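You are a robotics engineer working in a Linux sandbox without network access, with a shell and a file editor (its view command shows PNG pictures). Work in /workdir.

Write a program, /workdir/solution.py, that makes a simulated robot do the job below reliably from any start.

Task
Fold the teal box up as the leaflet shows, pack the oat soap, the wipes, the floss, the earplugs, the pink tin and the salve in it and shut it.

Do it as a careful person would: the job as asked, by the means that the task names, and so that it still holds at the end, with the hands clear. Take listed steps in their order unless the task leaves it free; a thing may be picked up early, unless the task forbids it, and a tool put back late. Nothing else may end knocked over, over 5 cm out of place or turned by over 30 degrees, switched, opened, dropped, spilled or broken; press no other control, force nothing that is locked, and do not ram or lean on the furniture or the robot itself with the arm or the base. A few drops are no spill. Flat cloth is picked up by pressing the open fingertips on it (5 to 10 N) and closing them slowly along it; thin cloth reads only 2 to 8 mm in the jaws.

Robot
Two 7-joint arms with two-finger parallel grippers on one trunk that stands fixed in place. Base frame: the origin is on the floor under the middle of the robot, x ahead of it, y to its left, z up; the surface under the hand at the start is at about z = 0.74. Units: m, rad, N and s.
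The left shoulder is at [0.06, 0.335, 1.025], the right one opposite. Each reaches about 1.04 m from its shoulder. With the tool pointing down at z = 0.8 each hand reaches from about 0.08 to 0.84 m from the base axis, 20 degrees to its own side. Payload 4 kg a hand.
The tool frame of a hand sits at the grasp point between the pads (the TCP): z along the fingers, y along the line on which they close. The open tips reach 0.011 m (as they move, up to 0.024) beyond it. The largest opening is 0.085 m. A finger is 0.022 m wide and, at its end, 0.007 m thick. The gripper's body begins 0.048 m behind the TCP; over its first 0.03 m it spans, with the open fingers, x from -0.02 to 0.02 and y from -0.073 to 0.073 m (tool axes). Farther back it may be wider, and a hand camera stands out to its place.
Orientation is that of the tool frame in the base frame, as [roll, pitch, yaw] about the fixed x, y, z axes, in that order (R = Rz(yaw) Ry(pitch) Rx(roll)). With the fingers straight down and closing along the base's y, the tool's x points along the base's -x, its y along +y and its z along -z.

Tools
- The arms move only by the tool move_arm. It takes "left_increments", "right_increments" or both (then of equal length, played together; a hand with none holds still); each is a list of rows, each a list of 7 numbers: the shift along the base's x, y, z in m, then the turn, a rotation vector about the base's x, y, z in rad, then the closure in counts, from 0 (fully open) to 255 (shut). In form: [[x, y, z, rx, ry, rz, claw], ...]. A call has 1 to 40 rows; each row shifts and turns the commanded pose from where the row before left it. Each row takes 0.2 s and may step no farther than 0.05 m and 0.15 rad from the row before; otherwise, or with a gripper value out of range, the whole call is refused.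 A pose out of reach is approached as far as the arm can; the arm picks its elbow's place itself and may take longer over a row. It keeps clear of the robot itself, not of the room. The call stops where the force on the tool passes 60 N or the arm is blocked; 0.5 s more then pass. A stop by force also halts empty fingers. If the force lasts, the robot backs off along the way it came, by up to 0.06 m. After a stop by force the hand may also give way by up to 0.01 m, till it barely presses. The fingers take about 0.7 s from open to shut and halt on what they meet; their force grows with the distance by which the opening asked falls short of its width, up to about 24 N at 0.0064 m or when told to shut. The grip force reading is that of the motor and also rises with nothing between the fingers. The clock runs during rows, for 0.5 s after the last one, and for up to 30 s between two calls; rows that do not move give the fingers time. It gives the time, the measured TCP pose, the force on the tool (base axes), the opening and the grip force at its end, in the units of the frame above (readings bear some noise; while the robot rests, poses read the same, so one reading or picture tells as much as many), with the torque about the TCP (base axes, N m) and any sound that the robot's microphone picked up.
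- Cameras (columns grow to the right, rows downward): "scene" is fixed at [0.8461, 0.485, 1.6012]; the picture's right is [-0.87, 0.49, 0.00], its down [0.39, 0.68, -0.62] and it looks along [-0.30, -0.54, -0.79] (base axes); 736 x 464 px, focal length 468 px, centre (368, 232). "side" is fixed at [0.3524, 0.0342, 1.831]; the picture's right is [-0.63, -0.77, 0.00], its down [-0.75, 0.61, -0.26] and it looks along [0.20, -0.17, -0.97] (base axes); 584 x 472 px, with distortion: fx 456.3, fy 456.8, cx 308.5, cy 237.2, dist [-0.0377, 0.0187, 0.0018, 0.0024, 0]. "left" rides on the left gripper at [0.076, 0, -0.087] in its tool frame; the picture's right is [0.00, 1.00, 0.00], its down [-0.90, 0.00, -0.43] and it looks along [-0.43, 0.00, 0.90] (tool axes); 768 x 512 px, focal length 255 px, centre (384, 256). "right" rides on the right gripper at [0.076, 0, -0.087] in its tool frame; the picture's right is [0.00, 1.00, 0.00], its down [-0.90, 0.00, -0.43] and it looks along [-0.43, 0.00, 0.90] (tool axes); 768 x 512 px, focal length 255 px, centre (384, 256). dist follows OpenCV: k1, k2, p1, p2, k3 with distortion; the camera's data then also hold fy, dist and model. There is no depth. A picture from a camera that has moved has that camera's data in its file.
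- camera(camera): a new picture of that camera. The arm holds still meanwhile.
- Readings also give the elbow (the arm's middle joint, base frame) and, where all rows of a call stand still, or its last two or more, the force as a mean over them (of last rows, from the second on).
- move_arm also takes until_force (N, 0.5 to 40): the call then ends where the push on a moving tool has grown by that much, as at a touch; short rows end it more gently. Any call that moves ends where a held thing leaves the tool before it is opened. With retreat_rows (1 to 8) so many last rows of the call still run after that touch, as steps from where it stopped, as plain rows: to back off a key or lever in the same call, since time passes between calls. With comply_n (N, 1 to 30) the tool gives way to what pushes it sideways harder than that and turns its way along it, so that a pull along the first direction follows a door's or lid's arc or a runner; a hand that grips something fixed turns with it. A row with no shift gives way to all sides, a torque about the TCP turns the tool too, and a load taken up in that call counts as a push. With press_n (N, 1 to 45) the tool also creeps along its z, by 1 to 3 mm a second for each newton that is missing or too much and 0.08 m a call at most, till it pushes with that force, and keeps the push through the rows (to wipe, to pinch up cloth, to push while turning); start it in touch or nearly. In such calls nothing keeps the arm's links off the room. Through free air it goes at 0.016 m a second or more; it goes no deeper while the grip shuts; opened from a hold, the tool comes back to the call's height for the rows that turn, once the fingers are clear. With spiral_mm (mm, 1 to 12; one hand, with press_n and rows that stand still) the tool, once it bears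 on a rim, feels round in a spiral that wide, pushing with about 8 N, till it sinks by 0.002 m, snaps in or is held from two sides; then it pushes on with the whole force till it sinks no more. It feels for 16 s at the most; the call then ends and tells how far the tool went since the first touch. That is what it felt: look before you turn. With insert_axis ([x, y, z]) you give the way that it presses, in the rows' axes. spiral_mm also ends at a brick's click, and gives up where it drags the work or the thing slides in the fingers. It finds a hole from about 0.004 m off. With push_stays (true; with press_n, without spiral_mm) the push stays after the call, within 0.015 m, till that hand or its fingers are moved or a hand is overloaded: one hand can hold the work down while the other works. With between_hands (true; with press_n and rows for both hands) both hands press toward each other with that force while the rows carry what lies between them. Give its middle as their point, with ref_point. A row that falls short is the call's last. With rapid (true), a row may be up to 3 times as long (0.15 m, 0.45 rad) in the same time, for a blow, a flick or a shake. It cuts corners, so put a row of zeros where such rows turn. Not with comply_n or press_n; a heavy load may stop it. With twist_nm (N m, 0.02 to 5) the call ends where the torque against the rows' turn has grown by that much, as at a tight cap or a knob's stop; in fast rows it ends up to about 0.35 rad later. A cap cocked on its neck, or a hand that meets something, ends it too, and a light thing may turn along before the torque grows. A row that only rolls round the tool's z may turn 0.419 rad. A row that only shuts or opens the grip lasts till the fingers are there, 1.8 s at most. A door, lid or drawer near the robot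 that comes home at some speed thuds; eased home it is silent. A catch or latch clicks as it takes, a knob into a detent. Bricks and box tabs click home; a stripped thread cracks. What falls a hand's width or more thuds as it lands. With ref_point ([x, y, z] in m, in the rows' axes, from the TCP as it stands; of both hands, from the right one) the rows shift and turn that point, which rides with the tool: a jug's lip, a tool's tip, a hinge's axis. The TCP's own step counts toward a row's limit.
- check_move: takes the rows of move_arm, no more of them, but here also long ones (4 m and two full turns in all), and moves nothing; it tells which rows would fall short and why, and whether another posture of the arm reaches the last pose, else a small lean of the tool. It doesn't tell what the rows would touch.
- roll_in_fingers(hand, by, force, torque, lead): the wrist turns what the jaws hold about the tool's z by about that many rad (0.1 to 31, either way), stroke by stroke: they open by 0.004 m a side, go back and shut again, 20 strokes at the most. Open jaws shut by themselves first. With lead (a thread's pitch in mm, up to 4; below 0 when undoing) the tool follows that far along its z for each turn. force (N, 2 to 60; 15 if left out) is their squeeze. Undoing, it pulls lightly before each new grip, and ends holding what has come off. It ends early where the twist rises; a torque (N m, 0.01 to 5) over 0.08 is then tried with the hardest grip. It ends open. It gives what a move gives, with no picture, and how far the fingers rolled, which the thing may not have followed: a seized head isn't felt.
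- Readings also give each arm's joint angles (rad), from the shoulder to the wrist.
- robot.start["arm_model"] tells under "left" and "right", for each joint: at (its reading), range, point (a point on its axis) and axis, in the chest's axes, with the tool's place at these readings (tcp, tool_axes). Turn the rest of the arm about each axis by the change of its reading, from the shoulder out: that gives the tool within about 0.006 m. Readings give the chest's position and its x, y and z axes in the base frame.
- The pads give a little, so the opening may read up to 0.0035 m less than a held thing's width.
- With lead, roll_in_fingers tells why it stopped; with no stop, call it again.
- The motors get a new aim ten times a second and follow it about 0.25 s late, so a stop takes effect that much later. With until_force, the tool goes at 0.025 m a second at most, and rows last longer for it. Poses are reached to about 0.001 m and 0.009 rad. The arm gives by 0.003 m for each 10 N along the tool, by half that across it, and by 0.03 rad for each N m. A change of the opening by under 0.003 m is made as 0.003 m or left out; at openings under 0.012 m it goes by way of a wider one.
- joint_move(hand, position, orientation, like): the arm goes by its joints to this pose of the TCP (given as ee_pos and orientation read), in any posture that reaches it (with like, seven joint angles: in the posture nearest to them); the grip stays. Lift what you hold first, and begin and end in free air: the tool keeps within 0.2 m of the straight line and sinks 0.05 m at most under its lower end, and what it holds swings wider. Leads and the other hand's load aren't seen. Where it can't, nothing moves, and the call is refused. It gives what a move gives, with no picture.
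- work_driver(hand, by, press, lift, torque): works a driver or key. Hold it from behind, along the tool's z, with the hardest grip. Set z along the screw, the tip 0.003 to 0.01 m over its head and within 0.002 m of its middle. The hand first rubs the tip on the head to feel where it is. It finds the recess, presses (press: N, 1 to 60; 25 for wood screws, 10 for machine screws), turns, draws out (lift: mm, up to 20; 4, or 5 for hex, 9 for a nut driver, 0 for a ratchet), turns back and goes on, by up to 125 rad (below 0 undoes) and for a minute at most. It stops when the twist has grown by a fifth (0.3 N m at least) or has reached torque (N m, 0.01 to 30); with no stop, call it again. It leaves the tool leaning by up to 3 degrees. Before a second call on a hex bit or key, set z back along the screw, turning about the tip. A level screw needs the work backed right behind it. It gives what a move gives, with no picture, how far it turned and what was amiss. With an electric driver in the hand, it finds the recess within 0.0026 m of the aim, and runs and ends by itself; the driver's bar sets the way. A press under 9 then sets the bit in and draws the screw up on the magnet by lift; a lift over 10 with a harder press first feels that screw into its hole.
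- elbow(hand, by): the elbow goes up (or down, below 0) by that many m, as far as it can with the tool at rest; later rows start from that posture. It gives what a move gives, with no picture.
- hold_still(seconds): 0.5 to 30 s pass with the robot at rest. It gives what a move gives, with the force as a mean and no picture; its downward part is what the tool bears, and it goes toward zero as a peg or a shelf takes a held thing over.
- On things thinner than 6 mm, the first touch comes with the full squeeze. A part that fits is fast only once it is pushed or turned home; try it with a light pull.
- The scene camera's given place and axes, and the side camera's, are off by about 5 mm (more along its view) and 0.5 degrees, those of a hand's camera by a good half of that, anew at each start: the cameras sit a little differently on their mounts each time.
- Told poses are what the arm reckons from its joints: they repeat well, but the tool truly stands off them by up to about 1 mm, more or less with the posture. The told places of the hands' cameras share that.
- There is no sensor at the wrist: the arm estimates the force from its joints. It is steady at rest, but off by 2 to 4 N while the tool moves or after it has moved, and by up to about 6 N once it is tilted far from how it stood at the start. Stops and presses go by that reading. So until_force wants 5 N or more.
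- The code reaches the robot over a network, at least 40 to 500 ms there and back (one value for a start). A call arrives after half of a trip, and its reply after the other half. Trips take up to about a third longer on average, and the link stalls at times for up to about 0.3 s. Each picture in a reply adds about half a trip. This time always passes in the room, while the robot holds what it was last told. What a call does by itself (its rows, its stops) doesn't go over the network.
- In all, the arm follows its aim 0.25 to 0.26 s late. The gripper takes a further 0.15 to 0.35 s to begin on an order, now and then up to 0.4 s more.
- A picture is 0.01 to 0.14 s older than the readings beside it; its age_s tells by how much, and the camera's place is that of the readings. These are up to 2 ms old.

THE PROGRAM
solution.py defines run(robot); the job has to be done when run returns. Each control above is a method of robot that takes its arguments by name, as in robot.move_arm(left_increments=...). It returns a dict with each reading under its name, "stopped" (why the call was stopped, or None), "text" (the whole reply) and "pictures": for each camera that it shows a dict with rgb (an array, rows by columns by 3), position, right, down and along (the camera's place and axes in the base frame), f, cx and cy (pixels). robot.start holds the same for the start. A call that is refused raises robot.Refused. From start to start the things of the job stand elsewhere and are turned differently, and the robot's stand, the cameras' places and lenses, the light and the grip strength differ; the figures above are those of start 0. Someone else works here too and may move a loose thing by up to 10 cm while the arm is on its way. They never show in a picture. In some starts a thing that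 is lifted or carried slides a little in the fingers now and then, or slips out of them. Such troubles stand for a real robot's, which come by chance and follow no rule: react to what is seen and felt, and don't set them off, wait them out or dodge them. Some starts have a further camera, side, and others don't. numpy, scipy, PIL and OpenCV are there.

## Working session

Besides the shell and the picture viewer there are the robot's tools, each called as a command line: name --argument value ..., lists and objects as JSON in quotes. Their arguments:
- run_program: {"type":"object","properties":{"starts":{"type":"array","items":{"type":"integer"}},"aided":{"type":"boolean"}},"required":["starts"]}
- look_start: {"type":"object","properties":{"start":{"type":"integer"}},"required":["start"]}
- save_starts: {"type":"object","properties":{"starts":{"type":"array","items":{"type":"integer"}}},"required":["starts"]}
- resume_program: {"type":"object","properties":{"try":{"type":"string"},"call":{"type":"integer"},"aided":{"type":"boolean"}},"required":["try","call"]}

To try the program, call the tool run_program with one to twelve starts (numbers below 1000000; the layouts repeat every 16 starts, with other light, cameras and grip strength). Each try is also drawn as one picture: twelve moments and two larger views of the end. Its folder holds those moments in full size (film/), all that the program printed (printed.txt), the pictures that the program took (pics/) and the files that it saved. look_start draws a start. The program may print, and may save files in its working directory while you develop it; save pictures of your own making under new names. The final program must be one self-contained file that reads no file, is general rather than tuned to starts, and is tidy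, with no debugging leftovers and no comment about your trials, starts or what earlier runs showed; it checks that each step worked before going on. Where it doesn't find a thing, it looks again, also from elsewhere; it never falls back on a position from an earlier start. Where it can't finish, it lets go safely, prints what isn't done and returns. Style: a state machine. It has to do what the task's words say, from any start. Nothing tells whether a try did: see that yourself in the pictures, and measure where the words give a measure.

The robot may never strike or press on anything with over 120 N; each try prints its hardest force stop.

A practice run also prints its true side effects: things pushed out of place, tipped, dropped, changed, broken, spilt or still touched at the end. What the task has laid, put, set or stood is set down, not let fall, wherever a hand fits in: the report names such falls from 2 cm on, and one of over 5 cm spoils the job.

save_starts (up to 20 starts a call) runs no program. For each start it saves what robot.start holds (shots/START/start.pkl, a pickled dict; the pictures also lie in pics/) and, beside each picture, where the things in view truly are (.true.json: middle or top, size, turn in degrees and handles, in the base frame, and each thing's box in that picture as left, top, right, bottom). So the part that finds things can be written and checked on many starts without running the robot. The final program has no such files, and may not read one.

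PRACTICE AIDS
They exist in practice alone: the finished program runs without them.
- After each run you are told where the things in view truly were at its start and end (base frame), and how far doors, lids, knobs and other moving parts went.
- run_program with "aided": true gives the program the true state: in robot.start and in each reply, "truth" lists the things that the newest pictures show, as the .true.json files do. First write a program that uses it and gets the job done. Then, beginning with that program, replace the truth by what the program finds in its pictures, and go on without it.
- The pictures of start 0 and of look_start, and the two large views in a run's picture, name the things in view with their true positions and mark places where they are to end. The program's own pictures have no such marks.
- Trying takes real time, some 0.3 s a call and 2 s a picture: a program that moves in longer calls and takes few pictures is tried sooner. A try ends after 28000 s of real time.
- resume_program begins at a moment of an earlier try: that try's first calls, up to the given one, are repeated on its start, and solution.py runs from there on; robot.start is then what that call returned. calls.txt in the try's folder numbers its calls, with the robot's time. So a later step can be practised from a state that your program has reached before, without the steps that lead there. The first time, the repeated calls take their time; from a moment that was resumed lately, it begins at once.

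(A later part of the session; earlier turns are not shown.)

```bash
cd /workdir; ./sm
```

```text
#### runs/046_start0
  shut@331 The box is folded, packed and shut.
   END 352 671 (52,085) 179 bw=88 fw=90 iw=88 lfe=90 l=93 lf=86 rbe=90 rfe=90 wt=92
#### runs/046_start1
  place_blank@32 ! the box has moved
  place_blank@41 ! the box has moved
  place_blank@50 ! the box has moved
  place_blank@59 ! the box has moved
  place_blank@59 Not done: slide the blank to where it is folded, and what comes after that.
   END 69 108 (478,-006) 22 
#### runs/046_start12
  front_wall@136  >> 168 stopped in row 3 (right hand): the held thing left the tool; the commanded pose is now the measured one
  front_wall@136 ! a hand did not get where it was sent: stopped in row 3 (right hand): the held thing left the tool; the commanded pose is now the measured one
  front_wall@172  >> 173 heard: thud
  front_wall@172  >> 197 stops so far: 1, the hardest at 65 N
  front_wall@172  >> 197 stopped in row 3 (left hand): the force on the tool passed its limit at 65 N (the readings are from after the stop); the commanded pose is now
  front_wall@172 ! a hand did not get where it was sent: stopped in row 3 (left hand): the force on the tool passed its limit at 65 N (the readings are from afte
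  front_wall@172  >> 198 stops so far: 1, the hardest at 65 N
  front_wall@172  >> 199 stops so far: 1, the hardest at 65 N
  front_wall@172  >> 200 stops so far: 1, the hardest at 65 N
  front_wall@172  >> 201 stops so far: 1, the hardest at 65 N
  front_wall@201  >> 202 stops so far: 1, the hardest at 65 N
  front_wall@201  >> 205 stops so far: 1, the hardest at 65 N
  front_wall@201  >> 206 stops so far: 1, the hardest at 65 N
  front_wall@201 ! the box has moved
  front_wall@201  >> 208 stops so far: 1, the hardest at 65 N
  front_wall@201  >> 209 stops so far: 1, the hardest at 65 N
  front_wall@201  >> 210 stops so far: 1, the hardest at 65 N
  front_wall@201  >> 211 stops so far: 1, the hardest at 65 N
  front_wall@211  >> 212 stops so far: 1, the hardest at 65 N
  front_wall@211  >> 215 stops so far: 1, the hardest at 65 N
  front_wall@211  >> 216 stops so far: 1, the hardest at 65 N
  front_wall@211 ! the box has moved
  front_wall@211  >> 218 stops so far: 1, the hardest at 65 N
  front_wall@211  >> 219 stops so far: 1, the hardest at 65 N
  front_wall@211  >> 220 stops so far: 1, the hardest at 65 N
  front_wall@211  >> 221 stops so far: 1, the hardest at 65 N
  front_wall@211 Not done: raise the front wall, roll it over the ears and lock its tabs, and what comes after that.
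   END 222 439 (583,095) -171 iw=45 lbe=89 lfe=88 ls=78 rbe=46 rfe=87 rs=74 wt=24
#### runs/046_start14
  place_blank@32 ! the box does not show clearly
  place_blank@45 ! the box does not show clearly
  place_blank@58 ! the box does not show clearly
  place_blank@71 ! the box does not show clearly
  place_blank@71 Not done: slide the blank to where it is folded, and what comes after that.
   END 85 98 (466,-009) -150 
#### runs/046_start2
  place_blank@75  >> 85 stops so far: 1, the hardest at 60 N
  place_blank@75  >> 85 stopped in row 1 (right hand): the force on the tool passed its limit at 60 N (the readings are from after the stop); the commanded pose is now
  place_blank@75 ! a hand did not get where it was sent: stopped in row 1 (right hand): the force on the tool passed its limit at 60 N (the readings are from after the
  place_blank@75  >> 86 stops so far: 1, the hardest at 60 N
  place_blank@75  >> 87 stops so far: 1, the hardest at 60 N
  place_blank@75  >> 88 stops so far: 1, the hardest at 60 N
  place_blank@75  >> 89 stops so far: 1, the hardest at 60 N
  place_blank@89  >> 90 stops so far: 1, the hardest at 60 N
  place_blank@89  >> 93 stops so far: 1, the hardest at 60 N
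  place_blank@89  >> 95 stops so far: 1, the hardest at 60 N
  place_blank@89  >> 96 stops so far: 1, the hardest at 60 N
  place_blank@89  >> 97 stops so far: 1, the hardest at 60 N
  place_blank@89  >> 98 stops so far: 1, the hardest at 60 N
  place_blank@89  >> 99 stops so far: 1, the hardest at 60 N
  place_blank@89  >> 100 stops so far: 1, the hardest at 60 N
  place_blank@89  >> 101 stops so far: 1, the hardest at 60 N
  place_blank@101  >> 102 stops so far: 1, the hardest at 60 N
  place_blank@101  >> 105 stops so far: 1, the hardest at 60 N
  place_blank@101  >> 107 stops so far: 1, the hardest at 60 N
  place_blank@101  >> 108 stops so far: 1, the hardest at 60 N
  place_blank@101  >> 109 stops so far: 1, the hardest at 60 N
  place_blank@101  >> 110 stops so far: 1, the hardest at 60 N
  place_blank@101  >> 111 stops so far: 1, the hardest at 60 N
  place_blank@101  >> 112 stops so far: 1, the hardest at 60 N
  place_blank@101  >> 113 stops so far: 1, the hardest at 60 N
  place_blank@113  >> 114 stops so far: 1, the hardest at 60 N
  place_blank@113  >> 117 stops so far: 1, the hardest at 60 N
  place_blank@113  >> 119 stops so far: 1, the hardest at 60 N
  place_blank@113  >> 120 stops so far: 1, the hardest at 60 N
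  place_blank@113  >> 121 stops so far: 1, the hardest at 60 N
  place_blank@113  >> 122 stops so far: 1, the hardest at 60 N
  place_blank@113  >> 123 stops so far: 1, the hardest at 60 N
  place_blank@113  >> 124 stops so far: 1, the hardest at 60 N
  place_blank@113  >> 125 stops so far: 1, the hardest at 60 N
  place_blank@125  >> 126 stops so far: 1, the hardest at 60 N
  calibrate@128  >> 129 stops so far: 1, the hardest at 60 N
  calibrate@128  >> 132 stops so far: 1, the hardest at 60 N
  calibrate@128  >> 135 stops so far: 1, the hardest at 60 N
  calibrate@128  >> 138 stops so far: 1, the hardest at 60 N
  sides@140  >> 141 stops so far: 1, the hardest at 60 N
  sides@140  >> 144 stops so far: 1, the hardest at 60 N
  sides@140  >> 145 stops so far: 1, the hardest at 60 N
  sides@140  >> 147 stops so far: 1, the hardest at 60 N
  sides@140  >> 148 stops so far: 1, the hardest at 60 N
  sides@140  >> 149 stops so far: 1, the hardest at 60 N
  sides@140  >> 150 stops so far: 1, the hardest at 60 N
  sides@140  >> 151 stops so far: 1, the hardest at 60 N
  sides@140  >> 152 stops so far: 1, the hardest at 60 N
  sides@140  >> 153 stops so far: 1, the hardest at 60 N
  sides@140  >> 154 stops so far: 1, the hardest at 60 N
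  sides@140  >> 155 stops so far: 1, the hardest at 60 N
  sides@140  >> 156 stops so far: 1, the hardest at 60 N
  sides@140  >> 157 stops so far: 1, the hardest at 60 N
  sides@140  >> 158 stops so far: 1, the hardest at 60 N
  sides@140  >> 159 stops so far: 1, the hardest at 60 N
  sides@140  >> 160 stops so far: 1, the hardest at 60 N
  sides@140  >> 161 stops so far: 1, the hardest at 60 N
  ears@162  >> 163 stops so far: 1, the hardest at 60 N
  ears@162  >> 166 stops so far: 1, the hardest at 60 N
  ears@162  >> 167 stops so far: 1, the hardest at 60 N
  ears@162  >> 169 stops so far: 1, the hardest at 60 N
  ears@162  >> 170 stops so far: 1, the hardest at 60 N
  ears@162  >> 171 stops so far: 1, the hardest at 60 N
  ears@162  >> 172 stops so far: 1, the hardest at 60 N
  ears@162  >> 173 stops so far: 1, the hardest at 60 N
  ears@162  >> 174 stops so far: 1, the hardest at 60 N
  ears@162  >> 175 stops so far: 1, the hardest at 60 N
  ears@162  >> 177 stops so far: 1, the hardest at 60 N
  ears@162  >> 180 stops so far: 1, the hardest at 60 N
  ears@162  >> 181 stops so far: 1, the hardest at 60 N
  ears@162  >> 183 stops so far: 1, the hardest at 60 N
  ears@162  >> 184 stops so far: 1, the hardest at 60 N
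  ears@162  >> 185 stops so far: 1, the hardest at 60 N
  ears@162  >> 186 stops so far: 1, the hardest at 60 N
  ears@162  >> 187 stops so far: 1, the hardest at 60 N
  ears@162  >> 188 stops so far: 1, the hardest at 60 N
  ears@162  >> 189 stops so far: 1, the hardest at 60 N
  front_wall@190  >> 191 stops so far: 1, the hardest at 60 N
  front_wall@190  >> 194 stops so far: 1, the hardest at 60 N
  front_wall@190  >> 195 stops so far: 1, the hardest at 60 N
  front_wall@190  >> 197 stops so far: 1, the hardest at 60 N
  front_wall@190  >> 198 stops so far: 1, the hardest at 60 N
  front_wall@190  >> 199 stops so far: 1, the hardest at 60 N
  front_wall@190  >> 200 stops so far: 1, the hardest at 60 N
  front_wall@190  >> 201 stops so far: 1, the hardest at 60 N
  front_wall@190  >> 202 stops so far: 1, the hardest at 60 N
  front_wall@190  >> 203 stops so far: 1, the hardest at 60 N
  front_wall@190  >> 204 stops so far: 1, the hardest at 60 N
  front_wall@190  >> 205 stops so far: 1, the hardest at 60 N
  front_wall@190  >> 206 stops so far: 1, the hardest at 60 N
  front_wall@190  >> 207 stops so far: 1, the hardest at 60 N
  front_wall@190  >> 208 stops so far: 1, the hardest at 60 N
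  front_wall@190  >> 209 stops so far: 1, the hardest at 60 N
  front_wall@190  >> 210 stops so far: 1, the hardest at 60 N
  front_wall@190  >> 211 stops so far: 1, the hardest at 60 N
  front_wall@190  >> 212 stops so far: 1, the hardest at 60 N
  front_wall@190  >> 213 stops so far: 1, the hardest at 60 N
  front_wall@190  >> 214 stops so far: 1, the hardest at 60 N
  front_wall@190  >> 215 stops so far: 1, the hardest at 60 N
  front_wall@190  >> 216 stops so far: 1, the hardest at 60 N
  front_wall@190  >> 217 stops so far: 1, the hardest at 60 N
  front_wall@190  >> 218 stops so far: 1, the hardest at 60 N
  front_wall@190  >> 219 stops so far: 1, the hardest at 60 N
  front_wall@190  >> 220 stops so far: 1, the hardest at 60 N
  front_wall@190  >> 221 stops so far: 1, the hardest at 60 N
  front_wall@190  >> 222 stops so far: 1, the hardest at 60 N
  front_wall@190  >> 223 stops so far: 1, the hardest at 60 N
  front_wall@190  >> 224 stops so far: 1, the hardest at 60 N
  front_wall@190  >> 225 stops so far: 1, the hardest at 60 N
  front_wall@190  >> 226 stops so far: 1, the hardest at 60 N
  front_wall@190  >> 227 stops so far: 1, the hardest at 60 N
  front_wall@190  >> 228 stops so far: 1, the hardest at 60 N
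  front_wall@190  >> 229 stops so far: 1, the hardest at 60 N
  front_wall@190  >> 230 stops so far: 1, the hardest at 60 N
  front_wall@190  >> 231 stops so far: 1, the hardest at 60 N
  lid_flaps@233  >> 234 stops so far: 1, the hardest at 60 N
  lid_flaps@233  >> 237 stops so far: 1, the hardest at 60 N
  lid_flaps@233  >> 238 stops so far: 1, the hardest at 60 N
  lid_flaps@233  >> 240 stops so far: 1, the hardest at 60 N
  lid_flaps@233  >> 241 stops so far: 1, the hardest at 60 N
  lid_flaps@233  >> 242 stops so far: 1, the hardest at 60 N
  lid_flaps@233  >> 243 stops so far: 1, the hardest at 60 N
  lid_flaps@233  >> 244 stops so far: 1, the hardest at 60 N
  lid_flaps@233  >> 245 stops so far: 1, the hardest at 60 N
  lid_flaps@233  >> 246 stops so far: 1, the hardest at 60 N
  lid_flaps@233  >> 247 stops so far: 1, the hardest at 60 N
  lid_flaps@233  >> 248 stops so far: 1, the hardest at 60 N
  lid_flaps@233  >> 249 stops so far: 1, the hardest at 60 N
  lid_flaps@233  >> 250 stops so far: 1, the hardest at 60 N
  lid_flaps@233  >> 251 stops so far: 1, the hardest at 60 N
  lid_flaps@233  >> 252 stops so far: 1, the hardest at 60 N
  lid_flaps@233  >> 253 stops so far: 1, the hardest at 60 N
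  lid_flaps@233  >> 254 stops so far: 1, the hardest at 60 N
  lid_flaps@233  >> 256 stops so far: 1, the hardest at 60 N
  lid_flaps@233  >> 257 stops so far: 1, the hardest at 60 N
  lid_flaps@233  >> 258 stops so far: 1, the hardest at 60 N
  lid_flaps@233  >> 259 stops so far: 1, the hardest at 60 N
  back_wall@259  >> 260 stops so far: 1, the hardest at 60 N
  back_wall@259  >> 261 stops so far: 1, the hardest at 60 N
  back_wall@259  >> 263 stops so far: 1, the hardest at 60 N
  back_wall@259  >> 264 stops so far: 1, the hardest at 60 N
  back_wall@259  >> 265 stops so far: 1, the hardest at 60 N
  back_wall@259  >> 266 stops so far: 1, the hardest at 60 N
  back_wall@259  >> 267 stops so far: 1, the hardest at 60 N
  back_wall@259  >> 268 stops so far: 1, the hardest at 60 N
  back_wall@259  >> 269 stops so far: 1, the hardest at 60 N
  pack@270  >> 271 stops so far: 1, the hardest at 60 N
  pack@270  >> 272 stops so far: 1, the hardest at 60 N
  pack@270  >> 274 stops so far: 1, the hardest at 60 N
  pack@270  >> 276 stops so far: 1, the hardest at 60 N
  pack@270  >> 277 stops so far: 1, the hardest at 60 N
  pack@270  >> 278 stops so far: 1, the hardest at 60 N
  pack@270  >> 279 stops so far: 1, the hardest at 60 N
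  pack@270  >> 280 stops so far: 1, the hardest at 60 N
  pack@270  >> 281 stops so far: 1, the hardest at 60 N
  pack@270  >> 282 stops so far: 1, the hardest at 60 N
  pack@270  >> 283 stops so far: 1, the hardest at 60 N
  pack@284  >> 285 stops so far: 1, the hardest at 60 N
  pack@284  >> 286 stops so far: 1, the hardest at 60 N
  pack@284  >> 288 stops so far: 1, the hardest at 60 N
  pack@284  >> 290 stops so far: 1, the hardest at 60 N
  pack@284  >> 291 stops so far: 1, the hardest at 60 N
  pack@284  >> 292 stops so far: 1, the hardest at 60 N
  pack@284  >> 293 stops so far: 1, the hardest at 60 N
  pack@284  >> 294 stops so far: 1, the hardest at 60 N
  pack@284  >> 295 stops so far: 1, the hardest at 60 N
  pack@284  >> 296 stops so far: 1, the hardest at 60 N
  pack@284  >> 297 stops so far: 1, the hardest at 60 N
  pack@298  >> 299 stops so far: 1, the hardest at 60 N
  pack@298  >> 300 stops so far: 1, the hardest at 60 N
  pack@298  >> 302 stops so far: 1, the hardest at 60 N
  pack@298  >> 304 stops so far: 1, the hardest at 60 N
  pack@298  >> 305 stops so far: 1, the hardest at 60 N
  pack@298  >> 306 stops so far: 1, the hardest at 60 N
  pack@298  >> 307 stops so far: 1, the hardest at 60 N
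  pack@298  >> 308 stops so far: 1, the hardest at 60 N
  pack@298  >> 309 stops so far: 1, the hardest at 60 N
  pack@298  >> 310 stops so far: 1, the hardest at 60 N
  pack@298  >> 311 stops so far: 1, the hardest at 60 N
  pack@312  >> 313 stops so far: 1, the hardest at 60 N
  pack@312  >> 314 stops so far: 1, the hardest at 60 N
  pack@312  >> 316 stops so far: 1, the hardest at 60 N
  pack@312  >> 318 stops so far: 1, the hardest at 60 N
  pack@312  >> 319 stops so far: 1, the hardest at 60 N
  pack@312  >> 320 stops so far: 1, the hardest at 60 N
  pack@312  >> 321 stops so far: 1, the hardest at 60 N
  pack@312  >> 322 stops so far: 1, the hardest at 60 N
  pack@312  >> 323 stops so far: 1, the hardest at 60 N
  pack@312  >> 324 stops so far: 1, the hardest at 60 N
  pack@312  >> 325 stops so far: 1, the hardest at 60 N
  pack@326  >> 327 stops so far: 1, the hardest at 60 N
  pack@326  >> 328 stops so far: 1, the hardest at 60 N
  pack@326  >> 330 stops so far: 1, the hardest at 60 N
  pack@326  >> 332 stops so far: 1, the hardest at 60 N
  pack@326  >> 333 stops so far: 1, the hardest at 60 N
  pack@326  >> 334 stops so far: 1, the hardest at 60 N
  pack@326  >> 335 stops so far: 1, the hardest at 60 N
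  pack@326  >> 336 stops so far: 1, the hardest at 60 N
  pack@326  >> 337 stops so far: 1, the hardest at 60 N
  pack@326  >> 338 stops so far: 1, the hardest at 60 N
  pack@326  >> 339 stops so far: 1, the hardest at 60 N
  pack@340  >> 341 stops so far: 1, the hardest at 60 N
  pack@340  >> 342 stops so far: 1, the hardest at 60 N
  pack@340  >> 344 stops so far: 1, the hardest at 60 N
  pack@340  >> 346 stops so far: 1, the hardest at 60 N
  pack@340  >> 347 stops so far: 1, the hardest at 60 N
  pack@340  >> 348 stops so far: 1, the hardest at 60 N
  pack@340  >> 349 stops so far: 1, the hardest at 60 N
  pack@340  >> 350 stops so far: 1, the hardest at 60 N
  pack@340  >> 351 stops so far: 1, the hardest at 60 N
  pack@340  >> 352 stops so far: 1, the hardest at 60 N
  pack@340  >> 353 stops so far: 1, the hardest at 60 N
  shut@354  >> 355 stops so far: 1, the hardest at 60 N
  shut@354  >> 356 stops so far: 1, the hardest at 60 N
  shut@354  >> 358 stops so far: 1, the hardest at 60 N
  shut@354  >> 359 stops so far: 1, the hardest at 60 N
  shut@354  >> 360 stops so far: 1, the hardest at 60 N
  shut@354  >> 361 stops so far: 1, the hardest at 60 N
  shut@354  >> 362 stops so far: 1, the hardest at 60 N
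  shut@354  >> 363 stops so far: 1, the hardest at 60 N
  shut@354  >> 364 stops so far: 1, the hardest at 60 N
  shut@354  >> 365 stops so far: 1, the hardest at 60 N
  shut@354  >> 366 stops so far: 1, the hardest at 60 N
  shut@354  >> 367 stops so far: 1, the hardest at 60 N
  shut@354  >> 368 stops so far: 1, the hardest at 60 N
  shut@354  >> 369 stops so far: 1, the hardest at 60 N
  shut@354  >> 370 stops so far: 1, the hardest at 60 N
  shut@354  >> 371 stops so far: 1, the hardest at 60 N
  shut@354  >> 372 stops so far: 1, the hardest at 60 N
  shut@354 The box is folded, packed and shut.
   END 375 734 (525,084) 178 bw=88 fw=90 iw=90 lfe=90 l=93 lf=86 rbe=90 rfe=90 rlw=89 wt=89
#### runs/046_start8
  shut@335 The box is folded, packed and shut.
   END 356 724 (519,085) 177 bw=88 fw=90 iw=90 lfe=90 lf=86 rbe=90 rfe=90 wt=90
```

```bash
cd /workdir && ls && cat sm ll mk.sh && wc -l src/* && ls runs | tail -20
```

```text
cs.py
cv.py
ed.py
fitc.py
hinge.py
lib.py
lib0.py
ll
m.py
mk.sh
mock.py
old
pics
runs
sc.py
shots
sm
solution.py
src
start0
t1.py
t2.py
t3.py
tr.py
v
vis.py
#!/bin/bash
# ./sm [NNN]: short summary of each run of a batch
cd /workdir; ./ll $1 | python3 -c "
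import sys,re
L=sys.stdin.read().split('\n'); st=''
for i,l in enumerate(L):
    if l.startswith('####'): print(l)
    elif l.startswith('=='): st=l.split()[1]+'@'+l.split()[3]
    elif l.startswith(('While','Not done','TROUBLE','Trace','The box','END')) or 'Error' in l or (l.startswith(' >>') and 'heard: click, click' not in l): print(' ',st if not l.startswith('END') else '',re.sub('^While about to [^:]*:','!',l).replace('approached as far as the arm can','').replace('(1 is at the shoulder)','').replace('move_arm ','')[:150])
"
#!/bin/bash
# ./ll [NNN] [-v]: without -v only states, troubles, robot notes and vision lines
cd /workdir; n=${1:-$(ls runs|tail -1|cut -c1-3)}; for d in runs/${n}_*; do echo "#### $d"; sed "s/  */ /g; s/\[ /[/g; s/ \]/]/g; s/\[0\.\([0-9]*\), \(-\?\)0\.\([0-9]*\), 0.74[0-9]*\]/(\1,\2\3)/; s/\.0 t0//" $d/log.txt | cut -c1-220; done
#!/bin/bash
# dev build: ./mk.sh ["python line", ...]   final build: ./mk.sh final
cd /workdir
if [ "$1" == final ]; then cat src/[a-x]_*.py > solution.py; else cat src/[a-y]_*.py > solution.py; for l in "$@"; do echo "$l" >> solution.py; done; fi
python3 -c "import ast;ast.parse(open('solution.py').read())"; python3 -m pyflakes solution.py 2>/dev/null | head
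   39 src/a_head.py
  204 src/b_motion.py
   54 src/c_blank.py
  235 src/d_vision.py
  139 src/e_world.py
  344 src/f_fold.py
  207 src/g_pack.py
  179 src/h_job.py
  110 src/y_dev.py
 1511 total
035_start13
036_start13
037_start13
038_start13
039_start1
039_start12
039_start6
039_start8
040_start13
041_start13
042_start13
043_start13
044_start13
045_start13
046_start0
046_start1
046_start12
046_start14
046_start2
046_start8
```

```bash
cd /workdir && cat src/a_head.py src/b_motion.py src/c_blank.py
```

```text
"""Folds a postal box from its flat blank, packs six small things in it and shuts it."""
from collections import Counter
from dataclasses import astuple, dataclass, replace
from itertools import product

import cv2
import numpy as np
from scipy.ndimage import maximum_filter1d, minimum_filter1d
from scipy.optimize import least_squares
from scipy.spatial import cKDTree
from scipy.spatial.transform import Rotation

UP = np.array([0.0, 0.0, 1.0])
HANDS = ("left", "right")


class Trouble(Exception):
    """A step could not be done."""


class Lost(Trouble):
    """The box was not found where it was looked for."""


class Missing(Trouble):
    """A thing was not found where it was looked for."""


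def cos(degrees):
    return np.cos(np.radians(degrees))


def sin(degrees):
    return np.sin(np.radians(degrees))


def unit(vector):
    return np.asarray(vector, float) / np.linalg.norm(vector)


# ---------------------------------------------------------------- motion

MAX_GAP = 0.085
FINGER_HALF_WIDTH, FINGER_THICKNESS = 0.011, 0.004
SHOULDERS = {"left": (0.06, 0.335, 1.025), "right": (0.06, -0.335, 1.025)}
WRIST_OFFSET, WRIST_REACH = 0.3095, 0.725
ELBOW_UP = {"left": [-0.05, 0.4, -0.3, 1.4, 0.1, 1.3, -0.3], "right": [0.05, 0.4, 0.3, 1.4, -0.1, 1.3, 0.3]}


@dataclass(frozen=True)
class Frame:
    """A frame on the table top. Its y lies to the left of its x (mirror 1) or to the right (mirror -1)."""
    origin: np.ndarray
    yaw: float
    mirror: int

    @property
    def axes(self):
        c, s = cos(self.yaw), sin(self.yaw)
        return np.array([[c, -s * self.mirror, 0], [s, c * self.mirror, 0], [0, 0, 1]])

    def to_base(self, points):
        return self.origin + np.asarray(points, float) @ self.axes.T

    def from_base(self, points):
        return (np.asarray(points, float) - self.origin) @ self.axes


@dataclass(frozen=True)
class Grip:
    """A hand's pose in a Frame whose x points to the robot.

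    x, y: the middle between the fingertips; z: the height of their lowest corner.
    spin: the hand's turn in degrees; its camera is on the robot's side at 0 and on the other hand's at 90.
    lean_x, lean_y: how far the top of the hand leans toward x and y, in degrees.
    push_x, push_y, push_z: the force that the fingers are to exert there.
    """
    x: float
    y: float
    z: float
    spin: float = 180.0
    lean_x: float = 0.0
    lean_y: float = 0.0
    gap: float = 0.0
    push_x: float = 0.0
    push_y: float = 0.0
    push_z: float = 0.0

    @property
    def push(self):
        return np.array([self.push_x, self.push_y, self.push_z])

    def pushing(self, x=0.0, y=0.0, z=0.0):
        return replace(self, push_x=x, push_y=y, push_z=z)

    def but(self, **changes):
        return replace(self, **changes)

    def moved(self, x=0.0, y=0.0, z=0.0):
        return replace(self, x=self.x + x, y=self.y + y, z=self.z + z)


def tip_reach(gap):
    """How far the fingertips reach beyond the tool's centre at this opening."""
    link = 0.0571
    return 0.011 + link * (np.sqrt(1 - (gap / 2 / link - 0.103) ** 2) - 0.7673)


def tool_pose(hand, frame, grip):
    """The tool's place and rotation matrix for a Grip."""
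    turn = grip.spin if hand == "left" else -grip.spin
    flat = Rotation.from_euler("z", frame.yaw + turn, degrees=True) * Rotation.from_euler("x", np.pi)
    lean = frame.axes @ np.radians([grip.lean_x, grip.lean_y, 0])
    axes = (Rotation.from_rotvec(np.cross(UP, lean)) * flat).as_matrix()
    corner = abs(axes[2, 0]) * FINGER_HALF_WIDTH + abs(axes[2, 1]) * (grip.gap / 2 + FINGER_THICKNESS)
    tips = frame.to_base([grip.x, grip.y, grip.z + corner])
    return tips - axes[:, 2] * tip_reach(grip.gap), axes


def within_reach(hand, frame, grip):
    place, axes = tool_pose(hand, frame, grip)
    return np.linalg.norm(place - WRIST_OFFSET * axes[:, 2] - SHOULDERS[hand]) < WRIST_REACH


class Arms:
    """Keeps the commanded pose of both hands and turns paths of Grips into rows."""

    def __init__(self, robot):
        self.robot = robot
        self.reading = robot.start
        self.aim = {hand: self.pose(hand) for hand in HANDS}
        self.gap = {hand: min(self.opening(hand), MAX_GAP) for hand in HANDS}
        self.push = {hand: np.zeros(3) for hand in HANDS}
        self.sag = {hand: np.zeros(3) for hand in HANDS}
        self.model = robot.start["arm_model"]
        self.mounts = {hand: np.zeros(6) for hand in HANDS}
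        self.clicks = 0

    def pose(self, hand):
        turn = Rotation.from_euler("xyz", self.reading[hand + "_orientation"])
        return np.array(self.reading[hand + "_ee_pos"]), turn.as_matrix()

    def opening(self, hand):
        return self.reading[hand + "_finger_gap"]

    def force(self, hand):
        return np.array(self.reading[hand + "_wrist_force"])

    def lag(self, hand):
        """How far the tool stands off the place where it is meant to be."""
        return self.pose(hand)[0] - self.aim[hand][0] + self.sag[hand]

    def compliance(self, hand):
        """The matrix by which the tool gives way to a force, in the arm's present posture."""
        model = self.model[hand]
        turn, shift, joints = np.eye(3), np.zeros(3), []
        for axis, point, angle in zip(model["axis"], model["point"],
                                      np.subtract(self.reading[hand + "_joint angles"], model["at"])):
            axis, point = turn @ unit(axis), turn @ point + shift
            joints.append((axis, point))
            step = Rotation.from_rotvec(axis * angle).as_matrix()
            turn, shift = step @ turn, step @ (shift - point) + point
        levers = np.array([np.cross(axis, turn @ model["tcp"] + shift - point) for axis, point in joints])
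        along = self.pose(hand)[1][:, 2]
        return 1e-3 * levers.T @ levers + 2e-4 * np.eye(3) + 0.8e-4 * np.outer(along, along)

    def grip(self, hand, frame):
        """The commanded pose as a Grip in this frame."""
        place, axes = self.aim[hand]
        tilt = np.cross(UP, -axes[:, 2])
        tilt *= np.arccos(np.clip(-axes[2, 2], -1, 1)) / max(np.linalg.norm(tilt), 1e-9)
        camera = Rotation.from_rotvec(-tilt).apply(axes[:, 0])
        turn = np.degrees(np.arctan2(camera[1], camera[0])) - frame.yaw
        spin = ((turn if hand == "left" else -turn) + 30) % 360 - 30
        lean = np.degrees(np.cross(tilt, UP) @ frame.axes)
        grip = Grip(0, 0, 0, spin, lean[0], lean[1], self.gap[hand], *self.push[hand] @ frame.axes)
        return grip.moved(*(place - self.sag[hand] - tool_pose(hand, frame, grip)[0]) @ frame.axes)

    def move(self, frame, paths, step=0.04, **options):
        """Plays paths ({hand: [Grip, ...]}) together, at most step metres a row. True if it ran through."""
        here = {hand: self.grip(hand, frame) for hand in paths}
        give = {hand: self.compliance(hand) for hand in paths}
        poses = {hand: [] for hand in paths}
        for index in range(max(map(len, paths.values()))):
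            there = {hand: path[min(index, len(path) - 1)] for hand, path in paths.items()}
            ends = {hand: np.array([astuple(here[hand]), astuple(there[hand])]) for hand in paths}
            count = 1
            for first, last in ends.values():
                change = np.abs(last - first)
                angle = change[3] + np.hypot(change[4], change[5])
                count = max(count, np.linalg.norm(change[:3]) / step + np.linalg.norm(change[7:]) / 15, angle / 7.5)
            for share in np.linspace(0, 1, int(np.ceil(count)) + 1)[1:]:
                for hand, (first, last) in ends.items():
                    grip = Grip(*(first + share * (last - first)))
                    push = frame.axes @ grip.push
                    poses[hand].append((*tool_pose(hand, frame, grip), grip.gap, push, give[hand] @ push))
            here = there
        while True:
            arrived = self.send({hand: part[:40] for hand, part in poses.items()}, options)
            poses = {hand: part[40:] for hand, part in poses.items()}
            if self.reading["stopped"] or not any(poses.values()):
                return arrived

    def send(self, poses, options):
        rows = {}
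        for hand, part in poses.items():
            rows[hand + "_increments"] = []
            for place, axes, gap, push, sag in part:
                place = place + sag
                turn = Rotation.from_matrix(axes @ self.aim[hand][1].T).as_rotvec()
                closure = np.clip(255 * (1 - gap / MAX_GAP), 0, 255)
                rows[hand + "_increments"].append([float(v) for v in (*(place - self.aim[hand][0]), *turn, closure)])
                self.aim[hand], self.gap[hand], self.push[hand], self.sag[hand] = (place, axes), gap, push, sag
        self.reading = self.robot.move_arm(**rows, **options)
        self.clicks += self.reading["text"].count("click")
        fell_short = bool(self.reading["stopped"]) or "out of reach" in self.reading["text"]
        if fell_short:
            for hand in HANDS if self.reading["stopped"] else poses:
                self.resume(hand)
        return not fell_short

    def resume(self, hand):
        """Takes the place where the hand stands as its commanded one."""
        self.aim[hand], self.push[hand], self.sag[hand] = self.pose(hand), np.zeros(3), np.zeros(3)

    def go(self, frame, paths, **options):
        """Like move, but the hands have to arrive. On the way they may fall short at the edge of their reach."""
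        if self.move(frame, paths, **options):
            return
        if self.reading["stopped"] or not self.move(frame, {hand: path[-1:] for hand, path in paths.items()}, **options):
            raise Trouble("a hand did not get where it was sent: " + (self.reading["stopped"] or "out of reach"))

    def unwind(self, hand, frame, grip):
        """Goes to a grip by the joints, into a posture in which the wrist can turn far both ways."""
        place, axes = tool_pose(hand, frame, grip)
        self.reading = self.robot.joint_move(hand=hand, position=place.tolist(), like=ELBOW_UP[hand],
                                             orientation=Rotation.from_matrix(axes).as_euler("xyz").tolist())
        self.resume(hand)

    def view(self, hand):
        """A picture from a hand. It rests in free air then, so most of its lag is an error of the aim."""
        self.aim[hand] = (self.aim[hand][0] + 0.6 * self.lag(hand), self.aim[hand][1])
        return View(self.robot.camera(camera=hand)["pictures"][hand], self.mounts[hand])

# ---------------------------------------------------------------- the box and the things

TABLE_Z = 0.74

# The blank in its own frame: the origin in the middle of the box's floor, y toward the lid.
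CARD = 0.003
SIDE_X, WALL_HEIGHT = 0.0914, 0.0532
EAR_Y = 0.0734
FRONT_Y, RIM_WIDTH, INNER_HEIGHT = -0.0768, 0.0069, 0.0521
BACK_Y, LID_Y, FLAP_Y = 0.0765, 0.1297, 0.2725
FLAP_LENGTH = 0.0448
WING_X, WING_LENGTH = 0.087, 0.0438
RIM_Y, RIM_Z = -0.0733, 0.0562

# The free edges of the flat blank's parts on its +x half; the card lies to the left of each line.
OUTLINE = {
    "front wall": [(0, -0.1886), (0.034, -0.1886), (0.035, -0.1916), (0.066, -0.1916), (0.067, -0.1886),
                   (0.086, -0.1886), (0.089, -0.1365)],
    "front ears": [(0.0948, -0.1333), (0.1326, -0.1333), (0.1425, -0.1136), (0.1425, -0.0742)],
    "sides": [(0.1446, -0.0742), (0.1446, 0.0742)],
    "back ears": [(0.1425, 0.0742), (0.1425, 0.1136), (0.1326, 0.1333), (0.105, 0.1333)],
    "wings": [(0.1105, 0.1487), (0.1222, 0.1667), (0.1318, 0.1859), (0.1318, 0.2483), (0.088, 0.2654)],
    "lid flap": [(0.082, 0.2725), (0.07, 0.3173), (0, 0.3173)],
}
# The upper edges of the standing walls, as they show from above the box.
WALL_TOPS = [[(0, -0.0783), (0.085, -0.0783)], [(0.0899, -0.065), (0.0899, 0.065)]]


@dataclass(frozen=True)
class Thing:
    """A thing to pack: its size, its colours as View.tint gives them, and its place in the box."""
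    name: str
    size: tuple
    round: bool
    colours: tuple
    slot: tuple

    @property
    def least_score(self):
        """What a sighting must score: most of the outline, and some colour if the thing has much of its own."""
        return 0.6 if len(self.colours) == 1 and not self.round else 0.8


THINGS = (
    Thing("oat soap", (0.056, 0.036, 0.020), False, ((-0.75, 0.14, -0.30),), (0.045, -0.021)),
    Thing("wipes", (0.052, 0.038, 0.018), False, ((-0.11, -0.20, 0.24), (-0.85, -0.33, 0.39)), (0.0, 0.029)),
    Thing("floss", (0.040, 0.034, 0.017), False, ((-0.18, -0.24, -0.23), (-0.9, -0.39, -0.14)), (0.053, 0.029)),
    Thing("earplugs", (0.044, 0.032, 0.020), False, ((-0.23, 0.27, -0.30), (-0.9, 0.44, -0.30)), (-0.012, -0.021)),
    Thing("pink tin", (0.042, 0.042, 0.018), True, ((-0.2, 0.35, 0.18),), (-0.054, 0.029)),
    Thing("salve", (0.034, 0.034, 0.018), True, ((-0.35, 0.13, -0.9),), (-0.058, -0.021)),
)
TEAL = (-0.6, -0.69, 0.12)
OTHER_COLOURS = (TEAL, (-0.35, -0.35, 0.06), (-0.2, 0.0, 0.0), (-0.3, -0.03, 0.12), (-1.6, -0.03, 0.08))
```

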